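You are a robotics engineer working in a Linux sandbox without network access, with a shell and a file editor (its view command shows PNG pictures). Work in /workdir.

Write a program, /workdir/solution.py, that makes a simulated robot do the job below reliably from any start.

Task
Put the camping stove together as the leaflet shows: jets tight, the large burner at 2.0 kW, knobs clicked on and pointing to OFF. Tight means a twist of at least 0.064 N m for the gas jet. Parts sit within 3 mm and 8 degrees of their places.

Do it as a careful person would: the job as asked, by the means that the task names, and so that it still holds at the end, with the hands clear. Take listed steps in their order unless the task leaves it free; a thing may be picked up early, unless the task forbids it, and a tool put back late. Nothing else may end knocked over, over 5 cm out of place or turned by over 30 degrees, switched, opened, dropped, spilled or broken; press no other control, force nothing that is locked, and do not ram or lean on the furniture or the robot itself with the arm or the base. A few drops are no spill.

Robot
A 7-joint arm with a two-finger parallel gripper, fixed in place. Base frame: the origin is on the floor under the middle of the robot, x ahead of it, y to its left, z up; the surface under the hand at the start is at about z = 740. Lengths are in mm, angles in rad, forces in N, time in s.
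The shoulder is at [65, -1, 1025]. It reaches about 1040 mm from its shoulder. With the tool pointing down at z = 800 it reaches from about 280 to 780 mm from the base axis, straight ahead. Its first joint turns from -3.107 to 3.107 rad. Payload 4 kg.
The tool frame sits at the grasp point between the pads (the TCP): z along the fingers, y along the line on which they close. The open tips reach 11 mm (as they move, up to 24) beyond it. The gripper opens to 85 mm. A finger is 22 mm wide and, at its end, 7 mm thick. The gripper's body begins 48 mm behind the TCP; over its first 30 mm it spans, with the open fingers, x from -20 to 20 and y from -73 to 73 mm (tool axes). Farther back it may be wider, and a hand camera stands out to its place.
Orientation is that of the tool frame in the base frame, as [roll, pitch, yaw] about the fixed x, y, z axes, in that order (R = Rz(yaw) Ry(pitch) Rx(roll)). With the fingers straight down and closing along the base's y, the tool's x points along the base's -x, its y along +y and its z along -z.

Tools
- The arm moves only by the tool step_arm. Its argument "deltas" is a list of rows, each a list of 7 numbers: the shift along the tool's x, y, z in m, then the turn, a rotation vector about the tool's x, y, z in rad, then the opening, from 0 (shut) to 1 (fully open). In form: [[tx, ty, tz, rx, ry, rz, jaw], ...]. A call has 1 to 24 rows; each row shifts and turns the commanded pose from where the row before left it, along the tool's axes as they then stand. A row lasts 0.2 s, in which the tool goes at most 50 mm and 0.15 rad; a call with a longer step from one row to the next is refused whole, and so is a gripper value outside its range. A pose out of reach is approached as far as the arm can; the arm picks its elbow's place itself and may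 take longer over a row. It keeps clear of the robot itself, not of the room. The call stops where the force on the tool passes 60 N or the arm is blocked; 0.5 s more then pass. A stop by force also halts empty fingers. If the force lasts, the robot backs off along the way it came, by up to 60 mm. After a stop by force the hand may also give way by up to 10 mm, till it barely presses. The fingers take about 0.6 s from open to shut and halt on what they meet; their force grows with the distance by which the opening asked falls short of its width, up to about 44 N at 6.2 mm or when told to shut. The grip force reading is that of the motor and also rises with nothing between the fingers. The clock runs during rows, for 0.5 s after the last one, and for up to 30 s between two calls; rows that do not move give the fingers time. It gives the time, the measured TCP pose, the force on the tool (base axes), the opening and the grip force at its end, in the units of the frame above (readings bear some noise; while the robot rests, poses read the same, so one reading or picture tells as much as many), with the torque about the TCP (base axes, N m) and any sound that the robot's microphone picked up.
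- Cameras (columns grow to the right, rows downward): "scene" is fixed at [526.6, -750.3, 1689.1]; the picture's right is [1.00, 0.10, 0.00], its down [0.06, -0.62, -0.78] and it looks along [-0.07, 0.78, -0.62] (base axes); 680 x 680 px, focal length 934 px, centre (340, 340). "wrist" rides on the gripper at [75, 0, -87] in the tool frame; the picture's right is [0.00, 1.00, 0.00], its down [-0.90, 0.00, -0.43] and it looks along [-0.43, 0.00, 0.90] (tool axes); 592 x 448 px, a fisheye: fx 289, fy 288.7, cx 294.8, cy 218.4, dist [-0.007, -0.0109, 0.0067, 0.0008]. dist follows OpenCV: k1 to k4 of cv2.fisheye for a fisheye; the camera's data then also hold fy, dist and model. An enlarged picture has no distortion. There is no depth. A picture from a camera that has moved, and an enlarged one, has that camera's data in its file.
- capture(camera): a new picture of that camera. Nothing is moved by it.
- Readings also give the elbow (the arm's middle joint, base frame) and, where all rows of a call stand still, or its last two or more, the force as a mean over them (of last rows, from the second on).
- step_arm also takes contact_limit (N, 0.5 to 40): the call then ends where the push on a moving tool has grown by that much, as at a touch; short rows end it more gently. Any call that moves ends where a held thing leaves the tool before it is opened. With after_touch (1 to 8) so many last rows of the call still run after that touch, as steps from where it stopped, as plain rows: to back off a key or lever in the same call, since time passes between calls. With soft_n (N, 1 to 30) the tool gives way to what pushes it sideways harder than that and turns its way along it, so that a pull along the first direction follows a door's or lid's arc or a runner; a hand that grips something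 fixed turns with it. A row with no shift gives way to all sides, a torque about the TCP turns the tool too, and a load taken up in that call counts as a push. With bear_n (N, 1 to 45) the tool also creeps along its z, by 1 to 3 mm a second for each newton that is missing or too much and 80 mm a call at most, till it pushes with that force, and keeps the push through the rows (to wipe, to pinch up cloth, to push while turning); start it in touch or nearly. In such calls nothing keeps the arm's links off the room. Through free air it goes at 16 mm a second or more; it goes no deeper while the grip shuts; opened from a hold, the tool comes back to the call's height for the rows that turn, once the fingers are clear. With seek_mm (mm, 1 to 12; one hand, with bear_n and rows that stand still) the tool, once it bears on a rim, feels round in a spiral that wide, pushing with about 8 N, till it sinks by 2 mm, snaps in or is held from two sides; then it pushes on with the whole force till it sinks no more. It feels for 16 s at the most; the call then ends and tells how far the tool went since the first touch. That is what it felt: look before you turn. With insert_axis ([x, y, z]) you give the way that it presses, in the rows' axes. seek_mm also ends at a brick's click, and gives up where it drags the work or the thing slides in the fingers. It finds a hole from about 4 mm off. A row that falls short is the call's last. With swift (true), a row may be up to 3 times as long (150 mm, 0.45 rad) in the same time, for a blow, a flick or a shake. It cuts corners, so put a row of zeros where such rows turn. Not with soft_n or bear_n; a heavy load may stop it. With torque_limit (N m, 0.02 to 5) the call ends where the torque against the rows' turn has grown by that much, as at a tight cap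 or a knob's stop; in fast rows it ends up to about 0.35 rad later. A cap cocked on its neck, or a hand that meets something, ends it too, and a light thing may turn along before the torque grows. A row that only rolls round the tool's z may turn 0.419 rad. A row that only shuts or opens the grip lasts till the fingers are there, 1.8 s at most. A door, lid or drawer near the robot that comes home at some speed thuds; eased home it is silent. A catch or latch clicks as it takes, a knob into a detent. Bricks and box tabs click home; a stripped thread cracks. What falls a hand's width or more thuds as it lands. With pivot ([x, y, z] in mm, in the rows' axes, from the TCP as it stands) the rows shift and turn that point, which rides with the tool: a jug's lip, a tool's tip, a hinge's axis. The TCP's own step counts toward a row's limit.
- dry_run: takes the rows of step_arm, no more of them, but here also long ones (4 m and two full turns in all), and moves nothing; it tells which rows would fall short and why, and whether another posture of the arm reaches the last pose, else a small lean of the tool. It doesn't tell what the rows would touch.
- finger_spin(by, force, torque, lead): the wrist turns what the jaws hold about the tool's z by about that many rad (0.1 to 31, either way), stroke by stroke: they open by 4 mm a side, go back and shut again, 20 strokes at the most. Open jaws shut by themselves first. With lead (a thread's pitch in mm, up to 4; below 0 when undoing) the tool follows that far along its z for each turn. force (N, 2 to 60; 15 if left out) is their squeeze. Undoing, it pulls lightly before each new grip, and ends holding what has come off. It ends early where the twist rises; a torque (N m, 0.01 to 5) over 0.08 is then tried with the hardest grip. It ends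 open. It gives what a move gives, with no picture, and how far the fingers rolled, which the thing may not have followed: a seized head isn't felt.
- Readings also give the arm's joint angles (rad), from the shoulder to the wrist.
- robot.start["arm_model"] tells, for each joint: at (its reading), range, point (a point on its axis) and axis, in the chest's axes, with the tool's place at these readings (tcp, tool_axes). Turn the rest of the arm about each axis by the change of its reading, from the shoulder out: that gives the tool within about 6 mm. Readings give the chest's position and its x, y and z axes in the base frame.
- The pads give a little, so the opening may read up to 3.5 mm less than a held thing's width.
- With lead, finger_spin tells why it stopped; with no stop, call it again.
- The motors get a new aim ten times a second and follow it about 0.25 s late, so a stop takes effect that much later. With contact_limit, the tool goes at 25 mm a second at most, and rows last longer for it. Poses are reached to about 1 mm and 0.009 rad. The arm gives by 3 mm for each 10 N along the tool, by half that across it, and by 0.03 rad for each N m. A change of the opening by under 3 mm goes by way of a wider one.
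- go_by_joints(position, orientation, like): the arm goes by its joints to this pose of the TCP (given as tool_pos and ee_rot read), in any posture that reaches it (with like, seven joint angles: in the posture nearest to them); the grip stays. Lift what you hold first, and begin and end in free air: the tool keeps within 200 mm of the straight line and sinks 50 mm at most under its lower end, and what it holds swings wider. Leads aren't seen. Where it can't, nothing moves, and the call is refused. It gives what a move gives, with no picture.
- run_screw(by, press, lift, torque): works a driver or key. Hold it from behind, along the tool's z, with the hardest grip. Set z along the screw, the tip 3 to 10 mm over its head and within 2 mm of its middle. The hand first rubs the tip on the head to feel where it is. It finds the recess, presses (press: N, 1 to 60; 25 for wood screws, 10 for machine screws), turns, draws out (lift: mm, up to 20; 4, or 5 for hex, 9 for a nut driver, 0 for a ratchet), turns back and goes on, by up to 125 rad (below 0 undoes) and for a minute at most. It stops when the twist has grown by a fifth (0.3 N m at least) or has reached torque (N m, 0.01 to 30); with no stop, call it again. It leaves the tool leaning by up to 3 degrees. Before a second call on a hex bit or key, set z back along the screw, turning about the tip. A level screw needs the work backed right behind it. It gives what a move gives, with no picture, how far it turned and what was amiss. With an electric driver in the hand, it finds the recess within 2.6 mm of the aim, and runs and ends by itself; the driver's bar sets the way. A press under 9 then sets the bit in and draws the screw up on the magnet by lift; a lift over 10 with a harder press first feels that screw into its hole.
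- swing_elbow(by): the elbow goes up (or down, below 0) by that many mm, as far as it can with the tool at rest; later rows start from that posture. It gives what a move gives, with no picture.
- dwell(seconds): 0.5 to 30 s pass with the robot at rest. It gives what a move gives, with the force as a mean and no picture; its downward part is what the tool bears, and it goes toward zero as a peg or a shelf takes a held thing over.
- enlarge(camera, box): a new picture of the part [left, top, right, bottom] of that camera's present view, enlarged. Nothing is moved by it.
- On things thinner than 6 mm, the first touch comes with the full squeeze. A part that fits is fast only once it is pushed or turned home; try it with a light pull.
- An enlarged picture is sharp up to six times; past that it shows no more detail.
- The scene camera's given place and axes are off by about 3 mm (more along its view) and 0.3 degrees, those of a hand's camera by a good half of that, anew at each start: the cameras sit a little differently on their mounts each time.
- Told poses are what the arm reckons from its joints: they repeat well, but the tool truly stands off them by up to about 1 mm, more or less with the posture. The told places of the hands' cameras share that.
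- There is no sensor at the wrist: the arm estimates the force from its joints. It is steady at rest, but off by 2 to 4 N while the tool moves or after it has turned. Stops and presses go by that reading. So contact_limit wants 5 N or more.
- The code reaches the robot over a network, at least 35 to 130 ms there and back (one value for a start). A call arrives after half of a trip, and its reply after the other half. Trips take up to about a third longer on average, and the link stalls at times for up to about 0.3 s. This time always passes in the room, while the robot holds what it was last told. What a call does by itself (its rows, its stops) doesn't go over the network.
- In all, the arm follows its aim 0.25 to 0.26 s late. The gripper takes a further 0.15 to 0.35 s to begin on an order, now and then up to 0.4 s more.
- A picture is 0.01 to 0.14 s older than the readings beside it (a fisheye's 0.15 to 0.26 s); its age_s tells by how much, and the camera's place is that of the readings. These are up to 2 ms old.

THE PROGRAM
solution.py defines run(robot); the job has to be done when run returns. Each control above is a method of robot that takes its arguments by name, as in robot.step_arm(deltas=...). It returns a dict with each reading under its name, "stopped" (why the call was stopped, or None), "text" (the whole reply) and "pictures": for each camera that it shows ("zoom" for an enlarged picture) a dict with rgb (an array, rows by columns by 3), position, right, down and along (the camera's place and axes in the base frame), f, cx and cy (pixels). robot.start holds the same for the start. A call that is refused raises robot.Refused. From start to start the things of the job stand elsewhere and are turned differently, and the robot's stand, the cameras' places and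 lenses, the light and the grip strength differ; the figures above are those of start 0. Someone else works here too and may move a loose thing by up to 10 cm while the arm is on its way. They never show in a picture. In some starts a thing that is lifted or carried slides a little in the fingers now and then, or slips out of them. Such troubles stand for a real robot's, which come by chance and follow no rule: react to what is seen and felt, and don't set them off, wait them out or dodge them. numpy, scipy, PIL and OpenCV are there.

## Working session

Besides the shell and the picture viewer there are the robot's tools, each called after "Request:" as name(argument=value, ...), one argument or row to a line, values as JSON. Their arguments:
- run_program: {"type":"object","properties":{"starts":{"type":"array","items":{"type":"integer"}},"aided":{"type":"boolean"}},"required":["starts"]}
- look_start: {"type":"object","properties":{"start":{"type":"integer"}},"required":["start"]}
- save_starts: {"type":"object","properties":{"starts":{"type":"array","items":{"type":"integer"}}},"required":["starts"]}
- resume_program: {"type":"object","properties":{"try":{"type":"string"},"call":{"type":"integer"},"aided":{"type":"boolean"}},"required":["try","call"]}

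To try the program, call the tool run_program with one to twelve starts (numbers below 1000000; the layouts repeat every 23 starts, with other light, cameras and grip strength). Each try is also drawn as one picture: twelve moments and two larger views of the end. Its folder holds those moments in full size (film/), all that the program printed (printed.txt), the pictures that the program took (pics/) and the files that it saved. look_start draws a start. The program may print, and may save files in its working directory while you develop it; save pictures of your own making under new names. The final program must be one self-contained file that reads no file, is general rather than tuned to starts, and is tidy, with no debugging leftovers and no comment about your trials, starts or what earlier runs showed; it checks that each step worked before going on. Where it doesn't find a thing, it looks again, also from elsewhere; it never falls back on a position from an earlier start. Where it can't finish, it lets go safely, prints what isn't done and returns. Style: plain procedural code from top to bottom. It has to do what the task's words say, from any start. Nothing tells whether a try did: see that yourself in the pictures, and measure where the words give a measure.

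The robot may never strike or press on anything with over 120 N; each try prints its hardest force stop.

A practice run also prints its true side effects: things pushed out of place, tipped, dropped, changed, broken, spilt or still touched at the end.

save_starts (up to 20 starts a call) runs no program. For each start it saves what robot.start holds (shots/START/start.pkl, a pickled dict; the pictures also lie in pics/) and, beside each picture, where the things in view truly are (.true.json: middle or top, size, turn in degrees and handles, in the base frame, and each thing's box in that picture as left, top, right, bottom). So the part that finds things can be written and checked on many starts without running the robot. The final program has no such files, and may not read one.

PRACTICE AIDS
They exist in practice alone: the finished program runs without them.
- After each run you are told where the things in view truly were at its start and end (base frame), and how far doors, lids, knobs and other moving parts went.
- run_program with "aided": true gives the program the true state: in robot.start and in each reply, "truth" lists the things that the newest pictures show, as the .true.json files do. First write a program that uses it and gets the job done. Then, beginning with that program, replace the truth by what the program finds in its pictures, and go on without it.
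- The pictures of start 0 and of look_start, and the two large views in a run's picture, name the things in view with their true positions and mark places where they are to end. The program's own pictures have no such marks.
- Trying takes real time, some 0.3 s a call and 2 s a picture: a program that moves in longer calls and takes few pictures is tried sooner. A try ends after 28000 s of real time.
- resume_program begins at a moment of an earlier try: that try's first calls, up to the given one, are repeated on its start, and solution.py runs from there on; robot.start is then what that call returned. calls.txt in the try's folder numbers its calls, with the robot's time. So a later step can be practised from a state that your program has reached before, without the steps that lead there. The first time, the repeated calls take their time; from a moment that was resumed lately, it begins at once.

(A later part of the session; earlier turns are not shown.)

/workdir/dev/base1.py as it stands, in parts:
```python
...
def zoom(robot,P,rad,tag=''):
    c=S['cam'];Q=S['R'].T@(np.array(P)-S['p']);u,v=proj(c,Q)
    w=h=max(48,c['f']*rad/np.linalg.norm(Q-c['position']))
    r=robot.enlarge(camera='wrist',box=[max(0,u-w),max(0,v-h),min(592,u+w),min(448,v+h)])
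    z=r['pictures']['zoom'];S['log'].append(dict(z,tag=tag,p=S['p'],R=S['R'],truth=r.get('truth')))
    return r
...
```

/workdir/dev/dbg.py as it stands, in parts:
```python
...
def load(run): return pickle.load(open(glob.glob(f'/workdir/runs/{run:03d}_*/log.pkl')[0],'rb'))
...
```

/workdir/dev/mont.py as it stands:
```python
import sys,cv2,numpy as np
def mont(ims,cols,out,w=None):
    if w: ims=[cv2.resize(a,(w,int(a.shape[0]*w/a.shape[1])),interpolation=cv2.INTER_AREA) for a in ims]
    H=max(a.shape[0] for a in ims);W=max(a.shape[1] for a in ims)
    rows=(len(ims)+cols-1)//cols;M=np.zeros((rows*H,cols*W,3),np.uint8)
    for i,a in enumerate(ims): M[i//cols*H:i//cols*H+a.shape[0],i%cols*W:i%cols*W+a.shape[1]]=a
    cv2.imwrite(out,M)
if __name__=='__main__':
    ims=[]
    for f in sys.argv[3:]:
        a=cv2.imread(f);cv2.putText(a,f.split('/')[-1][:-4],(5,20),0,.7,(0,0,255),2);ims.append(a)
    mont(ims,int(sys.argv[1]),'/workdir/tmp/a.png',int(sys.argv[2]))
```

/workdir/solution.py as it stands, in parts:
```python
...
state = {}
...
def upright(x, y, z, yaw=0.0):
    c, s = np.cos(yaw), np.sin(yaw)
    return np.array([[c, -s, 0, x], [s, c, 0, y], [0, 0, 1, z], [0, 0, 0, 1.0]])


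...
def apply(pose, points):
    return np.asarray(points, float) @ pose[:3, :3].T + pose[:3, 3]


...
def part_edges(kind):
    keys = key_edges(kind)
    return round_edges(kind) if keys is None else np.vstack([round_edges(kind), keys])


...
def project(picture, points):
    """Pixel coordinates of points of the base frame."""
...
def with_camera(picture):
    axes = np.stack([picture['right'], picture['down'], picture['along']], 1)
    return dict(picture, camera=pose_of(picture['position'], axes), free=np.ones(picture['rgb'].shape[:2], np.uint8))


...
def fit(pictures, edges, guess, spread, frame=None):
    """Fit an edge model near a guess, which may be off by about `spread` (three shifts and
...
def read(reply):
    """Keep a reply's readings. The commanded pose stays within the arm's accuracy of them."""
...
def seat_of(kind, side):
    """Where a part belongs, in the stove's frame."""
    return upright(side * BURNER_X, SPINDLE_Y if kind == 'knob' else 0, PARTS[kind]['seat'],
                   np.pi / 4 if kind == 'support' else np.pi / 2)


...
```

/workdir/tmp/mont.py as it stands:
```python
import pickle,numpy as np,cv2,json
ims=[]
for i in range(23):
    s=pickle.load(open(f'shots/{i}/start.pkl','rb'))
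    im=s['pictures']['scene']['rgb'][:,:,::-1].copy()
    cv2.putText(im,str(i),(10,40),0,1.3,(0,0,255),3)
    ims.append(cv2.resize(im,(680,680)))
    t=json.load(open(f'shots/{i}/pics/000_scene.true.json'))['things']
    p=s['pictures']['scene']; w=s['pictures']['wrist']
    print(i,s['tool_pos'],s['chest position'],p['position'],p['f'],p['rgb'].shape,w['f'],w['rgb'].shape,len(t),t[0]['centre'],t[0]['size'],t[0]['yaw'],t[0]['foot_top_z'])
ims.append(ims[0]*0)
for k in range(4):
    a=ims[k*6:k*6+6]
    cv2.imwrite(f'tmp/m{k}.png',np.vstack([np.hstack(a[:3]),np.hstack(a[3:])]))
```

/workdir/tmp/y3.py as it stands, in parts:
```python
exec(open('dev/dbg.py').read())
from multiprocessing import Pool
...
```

Request:
run_program(
  starts=[47,48,49,51,52,56,58,59,41,42,43,45],
)

```text
start 47: the program ran to its end; ended at 818 s after 363 calls; force stops 0; side effects: none; picture: runs/021_start47/film.png
truly, at the start (base frame, mm): stove body middle [450.0, 450.0, 786.0], turned -45.0 degrees; drip tray middle [154.0, 537.0, 749.0], turned 10.0 degrees; mixing tube middle [217.0, 438.0, 753.0], turned -82.0 degrees; large burner crown middle [683.0, 112.0, 748.0], turned -74.0 degrees; large burner cap middle [-4.0, 636.0, 748.0], turned 46.0 degrees; pan support middle [249.0, 718.0, 775.0], turned -20.0 degrees; drip tray middle [538.0, 135.0, 749.0], turned -121.0 degrees; mixing tube middle [329.0, 231.0, 753.0], turned -117.0 degrees; small burner crown middle [72.0, 609.0, 748.0], turned -30.0 degrees; small burner cap middle [587.0, 32.0, 748.0], turned 133.0 degrees; pan support middle [789.0, 369.0, 775.0], turned -91.0 degrees; gas jet middle [337.0, 359.0, 747.0], turned -120.0 degrees; control knob middle [267.0, 336.0, 750.0],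 turned 74.0 degrees; gas jet middle [339.0, 310.0, 747.0], turned 25.0 degrees; control knob middle [423.0, 205.0, 750.0], turned -96.0 degrees
truly, at the end (base frame, mm): stove body middle [450.0, 450.0, 786.0], turned -45.0 degrees; drip tray middle [398.0, 523.0, 803.0], turned -45.0 degrees; large burner crown middle [398.0, 523.0, 828.0], turned -30.0 degrees; large burner cap middle [398.0, 523.0, 838.0], turned 1.0 degrees; pan support middle [398.0, 522.0, 829.0], turned -45.0 degrees; drip tray middle [522.0, 398.0, 803.0], turned -45.0 degrees; mixing tube middle [522.0, 398.0, 813.0], turned -122.0 degrees; small burner crown middle [522.0, 398.0, 828.0], turned -66.0 degrees; small burner cap middle [523.0, 398.0, 838.0], turned -162.0 degrees; pan support middle [522.0, 397.0, 829.0], turned -135.0 degrees; control knob middle [328.0, 452.0, 806.0], turned -45.0 degrees; control knob middle [452.0, 328.0, 806.0], turned -45.0 degrees
The stove is assembled.

start 48: the program ran to its end; ended at 791 s after 344 calls; force stops 0; side effects: none; picture: runs/021_start48/film.png
truly, at the start (base frame, mm): stove body middle [401.0, 538.0, 786.0], turned -46.0 degrees; drip tray middle [102.0, 647.0, 749.0], turned 39.0 degrees; mixing tube middle [291.0, 341.0, 753.0], turned -66.0 degrees; large burner crown middle [618.0, 98.0, 748.0], turned -142.0 degrees; large burner cap middle [-27.0, 777.0, 748.0], turned 73.0 degrees; pan support middle [289.0, 865.0, 775.0], turned -42.0 degrees; drip tray middle [488.0, 255.0, 749.0], turned -128.0 degrees; mixing tube middle [158.0, 433.0, 753.0], turned -108.0 degrees; small burner crown middle [-53.0, 642.0, 748.0], turned 154.0 degrees; small burner cap middle [758.0, 244.0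, 748.0], turned -153.0 degrees; pan support middle [623.0, 331.0, 775.0], turned 135.0 degrees; gas jet middle [228.0, 335.0, 747.0], turned 26.0 degrees; control knob middle [246.0, 441.0, 750.0], turned 70.0 degrees; gas jet middle [344.0, 291.0, 747.0], turned -160.0 degrees; control knob middle [373.0, 177.0, 750.0], turned -174.0 degrees
truly, at the end (base frame, mm): stove body middle [401.0, 538.0, 786.0], turned -46.0 degrees; drip tray middle [349.0, 612.0, 803.0], turned -46.0 degrees; large burner crown middle [350.0, 612.0, 828.0], turned -86.0 degrees; large burner cap middle [350.0, 612.0, 838.0], turned 37.0 degrees; pan support middle [349.0, 612.0, 829.0], turned -46.0 degrees; drip tray middle [473.0, 486.0, 803.0], turned -45.0 degrees; small burner crown middle [473.0, 485.0, 828.0], turned 119.0 degrees; small burner cap middle [473.0, 485.0, 838.0], turned -99.0 degrees; pan support middle [472.0, 485.0, 829.0], turned -136.0 degrees; control knob middle [279.0, 542.0, 806.0], turned -45.0 degrees; control knob middle [402.0, 416.0, 806.0], turned -45.0 degrees
The stove is assembled.

start 49: the program ran to its end; ended at 815 s after 355 calls; force stops 0; side effects: none; picture: runs/021_start49/film.png
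truly, at the start (base frame, mm): stove body middle [419.0, 486.0, 786.0], turned -44.0 degrees; drip tray middle [131.0, 584.0, 749.0], turned 16.0 degrees; mixing tube middle [178.0, 416.0, 753.0], turned -12.0 degrees; large burner crown middle [613.0, 45.0, 748.0], turned -57.0 degrees; large burner cap middle [77.0, 794.0, 748.0], turned 15.0 degrees; pan support middle [245.0, 716.0, 775.0], turned -25.0 degrees; drip tray middle [626.0, 250.0, 749.0], turned -137.0 degrees; mixing tube middle [266.0, 339.0, 753.0], turned 84.0 degrees; small burner crown middle [-24.0, 659.0, 748.0], turned -72.0 degrees; small burner cap middle [751.0, 157.0, 748.0], turned 67.0 degrees; pan support middle [749.0, 393.0, 775.0], turned 69.0 degrees; gas jet middle [245.0, 402.0, 747.0], turned -96.0 degrees; control knob middle [223.0, 464.0, 750.0], turned -136.0 degrees; gas jet middle [429.0, 255.0, 747.0], turned 168.0 degrees; control knob middle [362.0, 275.0, 750.0], turned -44.0 degrees
truly, at the end (base frame, mm): stove body middle [419.0, 486.0, 786.0], turned -44.0 degrees; drip tray middle [365.0, 558.0, 803.0], turned -44.0 degrees; large burner crown middle [365.0, 557.0, 828.0], turned 5.0 degrees; large burner cap middle [366.0, 557.0, 838.0], turned -49.0 degrees; pan support middle [365.0, 558.0, 829.0], turned -44.0 degrees; drip tray middle [492.0, 436.0, 803.0], turned -44.0 degrees; small burner crown middle [492.0, 435.0, 828.0], turned -136.0 degrees; small burner cap middle [492.0, 435.0, 838.0], turned 63.0 degrees; pan support middle [491.0, 435.0, 829.0], turned 46.0 degrees; control knob middle [423.0, 364.0, 806.0], turned -44.0 degrees; control knob middle [296.0, 486.0, 806.0], turned -44.0 degrees
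The stove is assembled.

start 51: the program ran to its end; ended at 830 s after 369 calls; force stops 0; side effects: none; picture: runs/021_start51/film.png
truly, at the start (base frame, mm): stove body middle [485.0, 485.0, 786.0], turned -45.0 degrees; drip tray middle [207.0, 609.0, 749.0], turned 13.0 degrees; mixing tube middle [292.0, 403.0, 753.0], turned -146.0 degrees; large burner crown middle [767.0, 93.0, 748.0], turned 30.0 degrees; large burner cap middle [140.0, 806.0, 748.0], turned 33.0 degrees; pan support middle [362.0, 783.0, 775.0], turned -5.0 degrees; drip tray middle [607.0, 174.0, 749.0], turned -119.0 degrees; mixing tube middle [365.0, 312.0, 753.0], turned -145.0 degrees; small burner crown middle [76.0, 740.0, 748.0], turned -177.0 degrees; small burner cap middle [454.0, 173.0, 748.0], turned 150.0 degrees; pan support middle [739.0, 289.0, 775.0], turned -147.0 degrees; gas jet middle [347.0, 405.0, 747.0], turned 86.0 degrees; control knob middle [156.0, 496.0, 750.0], turned -147.0 degrees; gas jet middle [425.0, 344.0, 747.0], turned -75.0 degrees; control knob middle [485.0, 262.0, 750.0], turned -62.0 degrees
truly, at the end (base frame, mm): stove body middle [485.0, 485.0, 786.0], turned -45.0 degrees; drip tray middle [433.0, 558.0, 803.0], turned -45.0 degrees; large burner crown middle [432.0, 558.0, 828.0], turned 76.0 degrees; large burner cap middle [433.0, 558.0, 838.0], turned 19.0 degrees; pan support middle [433.0, 557.0, 829.0], turned 45.0 degrees; drip tray middle [557.0, 433.0, 803.0], turned -45.0 degrees; small burner crown middle [557.0, 434.0, 828.0], turned 128.0 degrees; small burner cap middle [557.0, 434.0, 838.0], turned -155.0 degrees; pan support middle [557.0, 433.0, 829.0], turned -45.0 degrees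; control knob middle [363.0, 487.0, 806.0], turned -44.0 degrees; control knob middle [487.0, 363.0, 806.0], turned -45.0 degrees
Trying again: the jet is no longer where it was seen.
The stove is assembled.

start 52: the program ran to its end; ended at 787 s after 337 calls; force stops 0; side effects: none; picture: runs/021_start52/film.png
truly, at the start (base frame, mm): stove body middle [430.0, 493.0, 786.0], turned -45.0 degrees; drip tray middle [140.0, 590.0, 749.0], turned 4.0 degrees; mixing tube middle [390.0, 274.0, 753.0], turned 146.0 degrees; large burner crown middle [554.0, 204.0, 748.0], turned 119.0 degrees; large burner cap middle [35.0, 671.0, 748.0], turned -25.0 degrees; pan support middle [228.0, 791.0, 775.0], turned -73.0 degrees; drip tray middle [736.0, 188.0, 749.0], turned -39.0 degrees; mixing tube middle [212.0, 400.0, 753.0], turned -85.0 degrees; small burner crown middle [-72.0, 686.0, 748.0], turned 139.0 degrees; small burner cap middle [602.0, 297.0, 748.0], turned 172.0 degrees; pan support middle [765.0, 399.0, 775.0], turned 120.0 degrees; gas jet middle [203.0, 453.0, 747.0], turned 0.0 degrees; control knob middle [58.0, 518.0, 750.0], turned 49.0 degrees; gas jet middle [258.0, 339.0, 747.0], turned 170.0 degrees; control knob middle [326.0, 367.0, 750.0], turned -94.0 degrees
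truly, at the end (base frame, mm): stove body middle [431.0, 494.0, 786.0], turned -45.0 degrees; drip tray middle [378.0, 566.0, 803.0], turned -44.0 degrees; large burner crown middle [379.0, 566.0, 828.0], turned 165.0 degrees; large burner cap middle [379.0, 566.0, 838.0], turned -90.0 degrees; pan support middle [378.0, 566.0, 829.0], turned -44.0 degrees; drip tray middle [504.0, 442.0, 803.0], turned -45.0 degrees; small burner crown middle [503.0, 441.0, 828.0], turned 84.0 degrees; small burner cap middle [504.0, 441.0, 838.0], turned 171.0 degrees; pan support middle [503.0, 441.0, 829.0], turned 45.0 degrees; control knob middle [433.0, 371.0, 806.0], turned -45.0 degrees; control knob middle [308.0, 495.0, 806.0], turned -45.0 degrees
The stove is assembled.

start 56: the program ran to its end; ended at 814 s after 362 calls; force stops 0; side effects: none; picture: runs/021_start56/film.png
truly, at the start (base frame, mm): stove body middle [450.0, 450.0, 786.0], turned -45.0 degrees; drip tray middle [215.0, 681.0, 749.0], turned 23.0 degrees; mixing tube middle [343.0, 317.0, 753.0], turned -167.0 degrees; large burner crown middle [698.0, 45.0, 748.0], turned -36.0 degrees; large burner cap middle [82.0, 790.0, 748.0], turned 94.0 degrees; pan support middle [357.0, 779.0, 775.0], turned -30.0 degrees; drip tray middle [585.0, 108.0, 749.0], turned -31.0 degrees; mixing tube middle [416.0, 183.0, 753.0], turned 67.0 degrees; small burner crown middle [70.0, 636.0, 748.0], turned 25.0 degrees; small burner cap middle [760.0, 147.0, 748.0], turned -28.0 degrees; pan support middle [684.0, 242.0, 775.0], turned -48.0 degrees; gas jet middle [314.0, 350.0, 747.0], turned -5.0 degrees; control knob middle [223.0, 386.0, 750.0], turned -176.0 degrees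; gas jet middle [346.0, 251.0, 747.0], turned -14.0 degrees; control knob middle [451.0, 231.0, 750.0], turned 66.0 degrees
truly, at the end (base frame, mm): stove body middle [450.0, 450.0, 786.0], turned -45.0 degrees; drip tray middle [397.0, 522.0, 803.0], turned -45.0 degrees; large burner crown middle [397.0, 523.0, 828.0], turned 19.0 degrees; large burner cap middle [398.0, 522.0, 838.0], turned 49.0 degrees; pan support middle [397.0, 522.0, 829.0], turned -45.0 degrees; drip tray middle [522.0, 398.0, 803.0], turned -45.0 degrees; small burner crown middle [522.0, 398.0, 828.0], turned -20.0 degrees; small burner cap middle [523.0, 398.0, 838.0], turned 16.0 degrees; pan support middle [522.0, 398.0, 829.0], turned -45.0 degrees; control knob middle [452.0, 328.0, 806.0], turned -44.0 degrees; control knob middle [327.0, 452.0, 806.0], turned -45.0 degrees
The stove is assembled.

start 58: the program ran to its end; ended at 839 s after 372 calls; force stops 0; side effects: none; picture: runs/021_start58/film.png
truly, at the start (base frame, mm): stove body middle [467.0, 534.0, 786.0], turned -46.0 degrees; drip tray middle [106.0, 596.0, 749.0], turned -135.0 degrees; mixing tube middle [33.0, 673.0, 753.0], turned -28.0 degrees; large burner crown middle [648.0, 89.0, 748.0], turned 77.0 degrees; large burner cap middle [116.0, 853.0, 748.0], turned -66.0 degrees; pan support middle [232.0, 708.0, 775.0], turned 145.0 degrees; drip tray middle [554.0, 218.0, 749.0], turned -98.0 degrees; mixing tube middle [452.0, 313.0, 753.0], turned -25.0 degrees; small burner crown middle [46.0, 798.0, 748.0], turned -77.0 degrees; small burner cap middle [668.0, 282.0, 748.0], turned 45.0 degrees; pan support middle [772.0, 365.0, 775.0], turned -22.0 degrees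; gas jet middle [191.0, 485.0, 747.0], turned -145.0 degrees; control knob middle [281.0, 500.0, 750.0], turned 48.0 degrees; gas jet middle [246.0, 422.0, 747.0], turned 91.0 degrees; control knob middle [337.0, 370.0, 750.0], turned -99.0 degrees
truly, at the end (base frame, mm): stove body middle [467.0, 534.0, 786.0], turned -46.0 degrees; drip tray middle [416.0, 608.0, 803.0], turned -46.0 degrees; large burner crown middle [417.0, 608.0, 828.0], turned 130.0 degrees; large burner cap middle [417.0, 609.0, 838.0], turned -102.0 degrees; pan support middle [417.0, 608.0, 829.0], turned 134.0 degrees; drip tray middle [538.0, 481.0, 803.0], turned -46.0 degrees; mixing tube middle [538.0, 481.0, 813.0], turned -20.0 degrees; small burner crown middle [538.0, 481.0, 828.0], turned -124.0 degrees; small burner cap middle [538.0, 481.0, 838.0], turned 79.0 degrees; pan support middle [538.0, 480.0, 829.0], turned 44.0 degrees; control knob middle [345.0, 539.0, 806.0], turned -46.0 degrees; control knob middle [466.0, 412.0, 806.0], turned -46.0 degrees
Trying again: the tray is no longer where it was seen.
The stove is assembled.

start 59: the program ran to its end; ended at 777 s after 349 calls; force stops 0; side effects: none; picture: runs/021_start59/film.png
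truly, at the start (base frame, mm): stove body middle [379.0, 450.0, 786.0], turned -45.0 degrees; drip tray middle [69.0, 533.0, 749.0], turned -18.0 degrees; mixing tube middle [298.0, 270.0, 753.0], turned 34.0 degrees; large burner crown middle [595.0, -22.0, 748.0], turned 129.0 degrees; large burner cap middle [114.0, 763.0, 748.0], turned 105.0 degrees; pan support middle [192.0, 638.0, 775.0], turned -43.0 degrees; drip tray middle [547.0, 223.0, 749.0], turned -114.0 degrees; mixing tube middle [266.0, 331.0, 753.0], turned 84.0 degrees; small burner crown middle [34.0, 691.0, 748.0], turned -174.0 degrees; small burner cap middle [625.0, 115.0, 748.0], turned 142.0 degrees; pan support middle [705.0, 306.0, 775.0], turned -115.0 degrees; gas jet middle [160.0, 434.0, 747.0], turned -39.0 degrees; control knob middle [211.0, 365.0, 750.0], turned 45.0 degrees; gas jet middle [235.0, 293.0, 747.0], turned 50.0 degrees; control knob middle [368.0, 182.0, 750.0], turned 51.0 degrees
truly, at the end (base frame, mm): stove body middle [379.0, 450.0, 786.0], turned -45.0 degrees; drip tray middle [327.0, 522.0, 803.0], turned -45.0 degrees; large burner crown middle [328.0, 522.0, 828.0], turned -166.0 degrees; large burner cap middle [327.0, 522.0, 838.0], turned 50.0 degrees; pan support middle [327.0, 522.0, 829.0], turned -45.0 degrees; drip tray middle [452.0, 398.0, 803.0], turned -44.0 degrees; small burner crown middle [453.0, 398.0, 828.0], turned 150.0 degrees; small burner cap middle [453.0, 398.0, 838.0], turned 167.0 degrees; pan support middle [451.0, 397.0, 829.0], turned -45.0 degrees; control knob middle [257.0, 452.0, 806.0], turned -45.0 degrees; control knob middle [381.0, 327.0, 806.0], turned -45.0 degrees
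The stove is assembled.

start 41: the program ran to its end; ended at 806 s after 359 calls; force stops 0; side effects: none; picture: runs/021_start41/film.png
truly, at the start (base frame, mm): stove body middle [452.0, 443.0, 786.0], turned -45.0 degrees; drip tray middle [183.0, 579.0, 749.0], turned -132.0 degrees; mixing tube middle [112.0, 696.0, 753.0], turned 66.0 degrees; large burner crown middle [462.0, 118.0, 748.0], turned -133.0 degrees; large burner cap middle [62.0, 660.0, 748.0], turned 141.0 degrees; pan support middle [309.0, 700.0, 775.0], turned -135.0 degrees; drip tray middle [566.0, 161.0, 749.0], turned -141.0 degrees; mixing tube middle [332.0, 341.0, 753.0], turned -163.0 degrees; small burner crown middle [159.0, 749.0, 748.0], turned 60.0 degrees; small burner cap middle [656.0, 68.0, 748.0], turned -147.0 degrees; pan support middle [753.0, 272.0, 775.0], turned 54.0 degrees; gas jet middle [304.0, 383.0, 747.0], turned 56.0 degrees; control knob middle [169.0, 445.0, 750.0], turned 22.0 degrees; gas jet middle [287.0, 286.0, 747.0], turned -126.0 degrees; control knob middle [408.0, 199.0, 750.0], turned -166.0 degrees
truly, at the end (base frame, mm): stove body middle [452.0, 443.0, 786.0], turned -45.0 degrees; drip tray middle [401.0, 516.0, 803.0], turned -45.0 degrees; large burner crown middle [401.0, 516.0, 828.0], turned -97.0 degrees; large burner cap middle [401.0, 515.0, 838.0], turned 96.0 degrees; pan support middle [400.0, 516.0, 829.0], turned -135.0 degrees; drip tray middle [525.0, 391.0, 803.0], turned -44.0 degrees; small burner crown middle [525.0, 392.0, 828.0], turned 25.0 degrees; small burner cap middle [524.0, 392.0, 838.0], turned -102.0 degrees; pan support middle [525.0, 391.0, 829.0], turned 135.0 degrees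; control knob middle [454.0, 321.0, 806.0], turned -45.0 degrees; control knob middle [330.0, 445.0, 806.0], turned -44.0 degrees
The stove is assembled.

start 42: the program ran to its end; ended at 801 s after 357 calls; force stops 0; side effects: none; picture: runs/021_start42/film.png
truly, at the start (base frame, mm): stove body middle [414.0, 485.0, 786.0], turned -45.0 degrees; drip tray middle [135.0, 610.0, 749.0], turned -25.0 degrees; mixing tube middle [196.0, 459.0, 753.0], turned -119.0 degrees; large burner crown middle [518.0, 160.0, 748.0], turned -135.0 degrees; large burner cap middle [6.0, 817.0, 748.0], turned 120.0 degrees; pan support middle [221.0, 787.0, 775.0], turned -132.0 degrees; drip tray middle [688.0, 362.0, 749.0], turned -57.0 degrees; mixing tube middle [317.0, 263.0, 753.0], turned 30.0 degrees; small burner crown middle [-14.0, 633.0, 748.0], turned -66.0 degrees; small burner cap middle [558.0, 98.0, 748.0], turned 63.0 degrees; pan support middle [799.0, 207.0, 775.0], turned 156.0 degrees; gas jet middle [371.0, 315.0, 747.0], turned 122.0 degrees; control knob middle [210.0, 404.0, 750.0], turned 48.0 degrees; gas jet middle [377.0, 208.0, 747.0], turned -3.0 degrees; control knob middle [542.0, 257.0, 750.0], turned -79.0 degrees
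truly, at the end (base frame, mm): stove body middle [414.0, 485.0, 786.0], turned -45.0 degrees; drip tray middle [362.0, 557.0, 803.0], turned -45.0 degrees; large burner crown middle [361.0, 557.0, 828.0], turned -60.0 degrees; large burner cap middle [361.0, 557.0, 838.0], turned 96.0 degrees; pan support middle [362.0, 557.0, 829.0], turned -135.0 degrees; drip tray middle [487.0, 433.0, 803.0], turned -45.0 degrees; small burner crown middle [486.0, 433.0, 828.0], turned -121.0 degrees; small burner cap middle [487.0, 433.0, 838.0], turned 138.0 degrees; pan support middle [487.0, 433.0, 829.0], turned -135.0 degrees; control knob middle [292.0, 487.0, 806.0], turned -46.0 degrees; control knob middle [416.0, 363.0, 806.0], turned -45.0 degrees
The stove is assembled.

start 43: the program ran to its end; ended at 811 s after 368 calls; force stops 0; side effects: none; picture: runs/021_start43/film.png
truly, at the start (base frame, mm): stove body middle [370.0, 502.0, 786.0], turned -44.0 degrees; drip tray middle [101.0, 646.0, 749.0], turned 31.0 degrees; mixing tube middle [224.0, 390.0, 753.0], turned 134.0 degrees; large burner crown middle [631.0, 162.0, 748.0], turned -68.0 degrees; large burner cap middle [-46.0, 762.0, 748.0], turned 122.0 degrees; pan support middle [237.0, 771.0, 775.0], turned -39.0 degrees; drip tray middle [463.0, 205.0, 749.0], turned -137.0 degrees; mixing tube middle [119.0, 417.0, 753.0], turned -156.0 degrees; small burner crown middle [-60.0, 630.0, 748.0], turned -74.0 degrees; small burner cap middle [504.0, 102.0, 748.0], turned 17.0 degrees; pan support middle [715.0, 326.0, 775.0], turned -46.0 degrees; gas jet middle [292.0, 350.0, 747.0], turned -32.0 degrees; control knob middle [111.0, 483.0, 750.0], turned 22.0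 degrees; gas jet middle [216.0, 341.0, 747.0], turned 127.0 degrees; control knob middle [387.0, 139.0, 750.0], turned -109.0 degrees; leaflet middle [591.0, 646.0, 873.0], turned -42.0 degrees
truly, at the end (base frame, mm): stove body middle [370.0, 502.0, 786.0], turned -44.0 degrees; drip tray middle [316.0, 573.0, 803.0], turned -43.0 degrees; large burner crown middle [316.0, 573.0, 828.0], turned -22.0 degrees; large burner cap middle [316.0, 573.0, 838.0], turned 89.0 degrees; pan support middle [316.0, 573.0, 829.0], turned -44.0 degrees; drip tray middle [444.0, 452.0, 803.0], turned -43.0 degrees; small burner crown middle [444.0, 452.0, 828.0], turned -118.0 degrees; small burner cap middle [444.0, 452.0, 838.0], turned 63.0 degrees; pan support middle [443.0, 451.0, 829.0], turned -44.0 degrees; control knob middle [248.0, 501.0, 806.0], turned -44.0 degrees; control knob middle [375.0, 380.0, 806.0], turned -43.0 degrees
The stove is assembled.

start 45: the program ran to its end; ended at 930 s after 385 calls; force stops 0; side effects: none; picture: runs/021_start45/film.png
truly, at the start (base frame, mm): stove body middle [403.0, 469.0, 786.0], turned -46.0 degrees; drip tray middle [77.0, 533.0, 749.0], turned 0.0 degrees; mixing tube middle [311.0, 329.0, 753.0], turned -17.0 degrees; large burner crown middle [657.0, 73.0, 748.0], turned 110.0 degrees; large burner cap middle [132.0, 711.0, 748.0], turned -151.0 degrees; pan support middle [323.0, 842.0, 775.0], turned -49.0 degrees; drip tray middle [538.0, 156.0, 749.0], turned -120.0 degrees; mixing tube middle [417.0, 233.0, 753.0], turned 85.0 degrees; small burner crown middle [-17.0, 604.0, 748.0], turned 117.0 degrees; small burner cap middle [484.0, 21.0, 748.0], turned -91.0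 degrees; pan support middle [759.0, 348.0, 775.0], turned -160.0 degrees; gas jet middle [269.0, 397.0, 747.0], turned -134.0 degrees; control knob middle [179.0, 394.0, 750.0], turned 3.0 degrees; gas jet middle [385.0, 190.0, 747.0], turned -96.0 degrees; control knob middle [422.0, 89.0, 750.0], turned -136.0 degrees; leaflet middle [600.0, 643.0, 873.0], turned -49.0 degrees
truly, at the end (base frame, mm): stove body middle [403.0, 469.0, 786.0], turned -47.0 degrees; drip tray middle [353.0, 543.0, 803.0], turned -46.0 degrees; large burner crown middle [352.0, 542.0, 828.0], turned 163.0 degrees; large burner cap middle [352.0, 543.0, 838.0], turned 163.0 degrees; pan support middle [352.0, 543.0, 829.0], turned -46.0 degrees; drip tray middle [474.0, 415.0, 803.0], turned -46.0 degrees; mixing tube middle [475.0, 416.0, 813.0], turned 88.0 degrees; small burner crown middle [475.0, 415.0, 828.0], turned 60.0 degrees; small burner cap middle [474.0, 415.0, 838.0], turned -38.0 degrees; pan support middle [474.0, 415.0, 829.0], turned -136.0 degrees; control knob middle [402.0, 347.0, 806.0], turned -47.0 degrees; control knob middle [281.0, 474.0, 806.0], turned -49.0 degrees
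Trying again: the tray slipped.
Trying again: the small cap slipped.
The stove is assembled.
```

```bash
cd /workdir; cmp solution.py runs/021_start45/solution.py && echo same; python3 - <<'E'
import glob,json,numpy as np,cv2,sys
sys.path.insert(0,'dev')
from mont import mont
ims=[]
for s in (47,48,49,51,52,56,58,59,41,42,43,45):
    fs=sorted(glob.glob(f'runs/021_start{s}/pics/*zoom.png'))
    a=cv2.imread(fs[-7]); a=(255*(a/255)**.75).astype(np.uint8)
    cv2.putText(a,str(s),(5,35),0,1.2,(0,0,255),3); ims.append(a)
mont(ims,4,'tmp/a.png',450)
E
cat > tmp/y5.py <<'E'
exec(open('dev/dbg.py').read())
S={47:(450,450,-45),48:(401,538,-46),49:(419,486,-44),51:(485,485,-45),52:(431,494,-45),56:(450,450,-45),58:(467,534,-46),59:(379,450,-45),41:(452,443,-45),42:(414,485,-45),43:(370,502,-44),45:(403,469,-46.5)}
ims=[]
for s,(x,y,yaw) in S.items():
    st=upright(x,y,794,np.radians(yaw))@upright(0,15,0);state.update(stove=st);res=[]
    fs=sorted(glob.glob(f'runs/021_start{s}/pics/*zoom.png'))
    for side in (-1,1):
        seat=st@seat_of('tube',side);best=None
        for f in fs[25:55]:
            j=json.load(open(f[:-3]+'json'))
            if np.linalg.norm(j['position']-seat[:3,3])>260 or j['f']<1200: continue
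            j['rgb']=cv2.imread(f)[:,:,::-1].copy();p=with_camera(j)
            if np.abs(project(p,apply(seat,(0,0,15.6)))/p['rgb'].shape[1]-.5).max()>.1: continue
            T,q=fit([p],part_edges('tube'),seat,(2,2,1,0,0,0))
            if best is None or q>best[0]: best=(q,f)
        a=cv2.imread(best[1]);a=(255*(a/255)**.7).astype(np.uint8);cv2.putText(a,f'{s} {side}',(5,60),0,2,(0,0,255),4);ims.append(a)
mont(ims,8,'tmp/b.png',200)
E
python3 tmp/y5.py
```

```text
same
```

View /workdir/tmp/a.png

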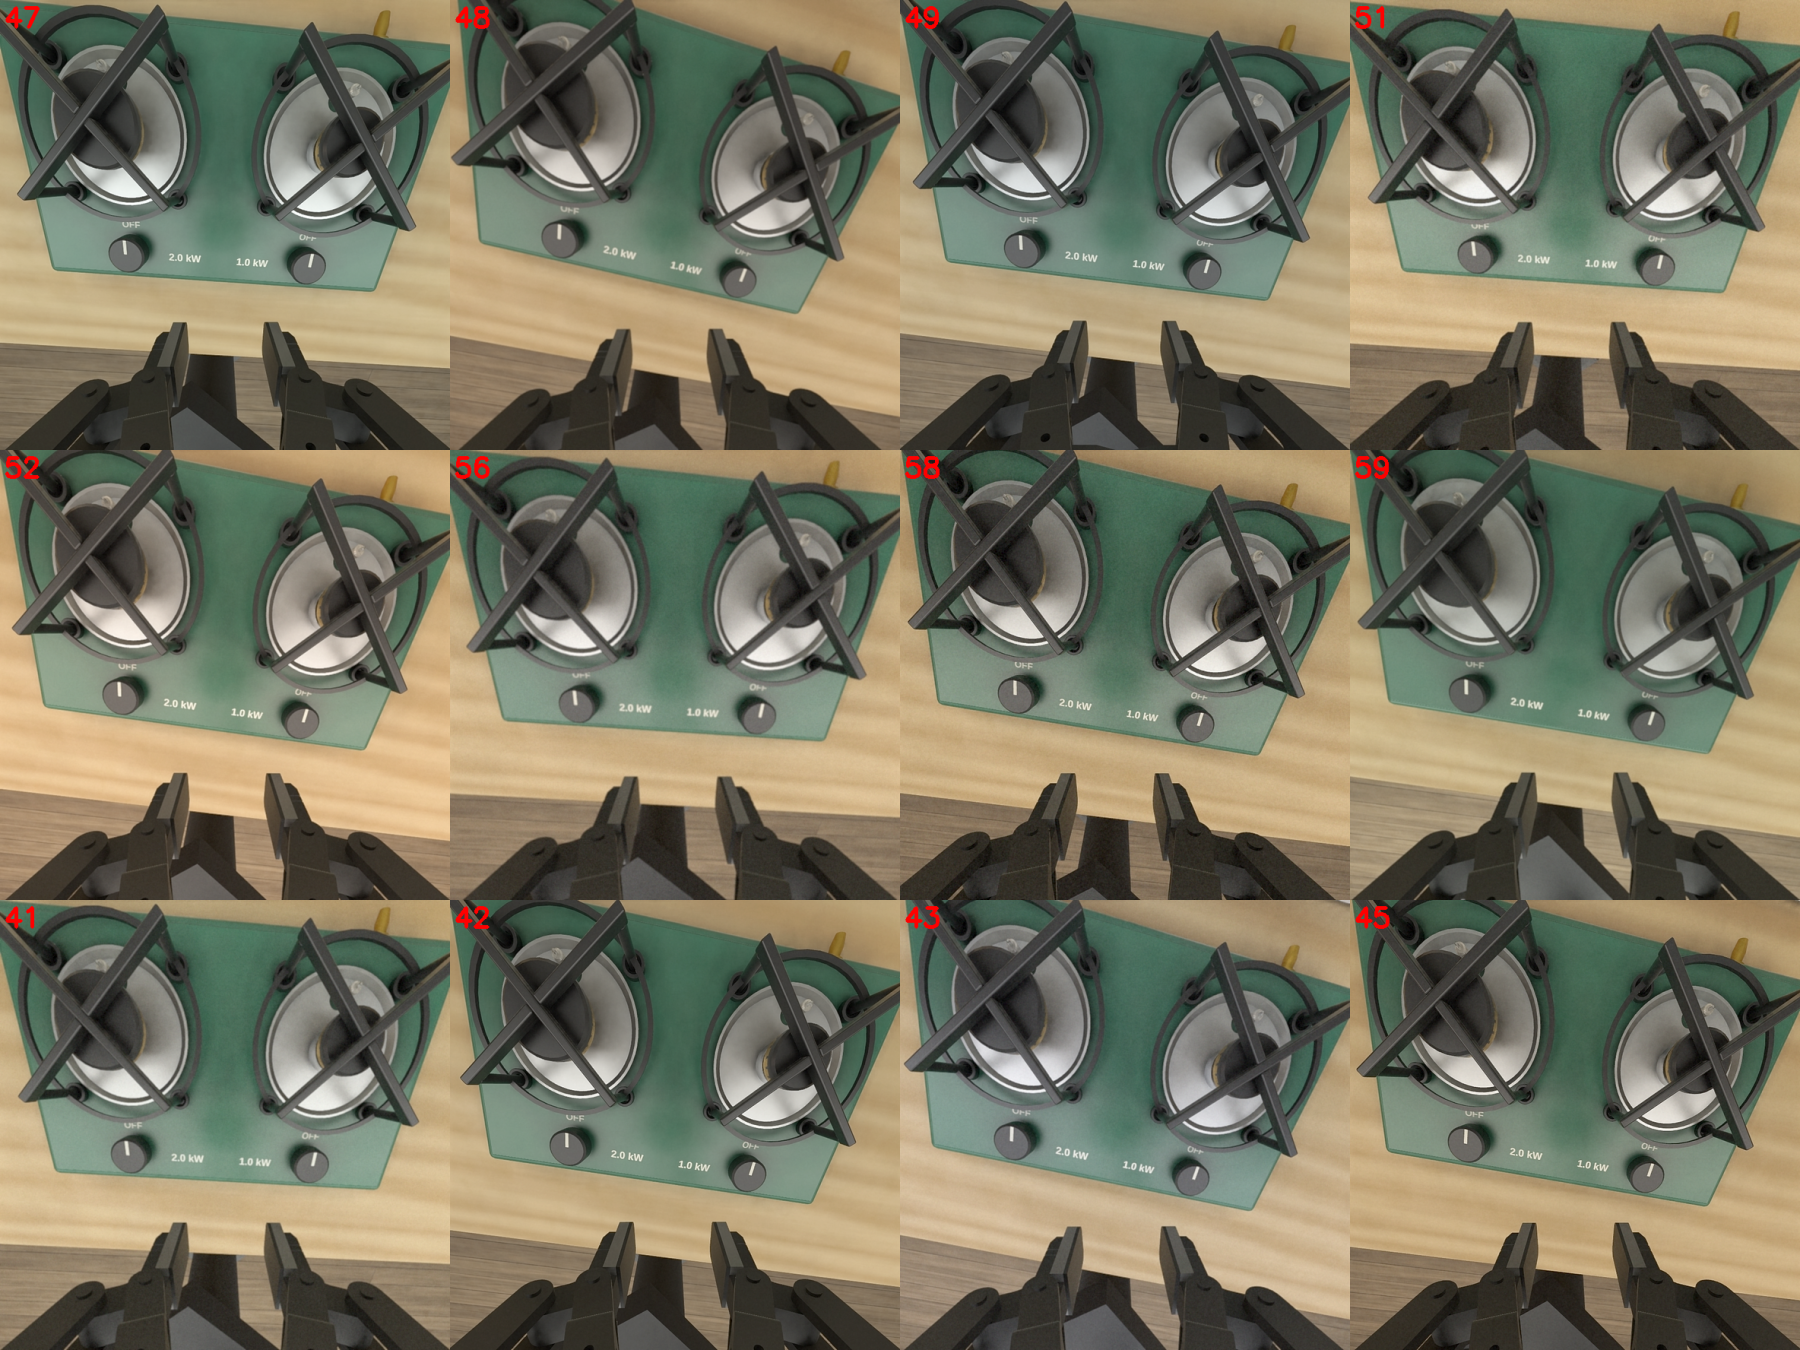

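View /workdir/tmp/b.png

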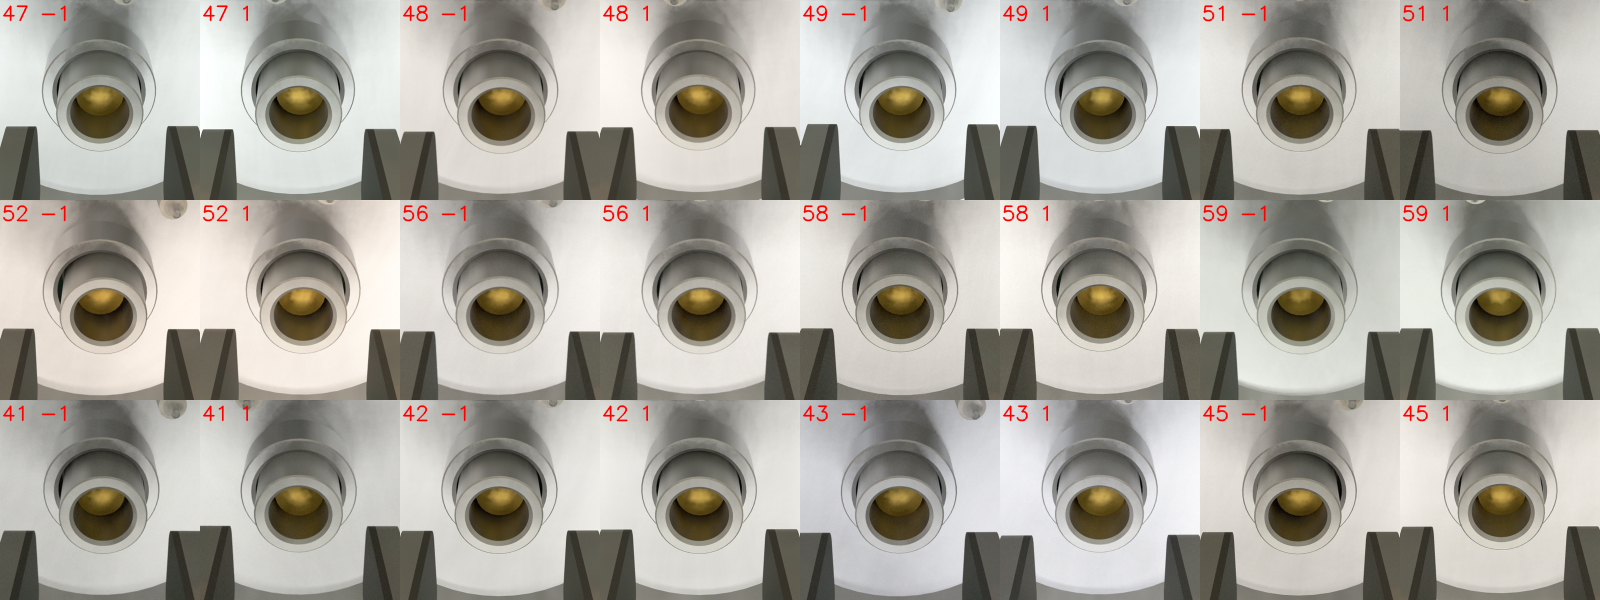

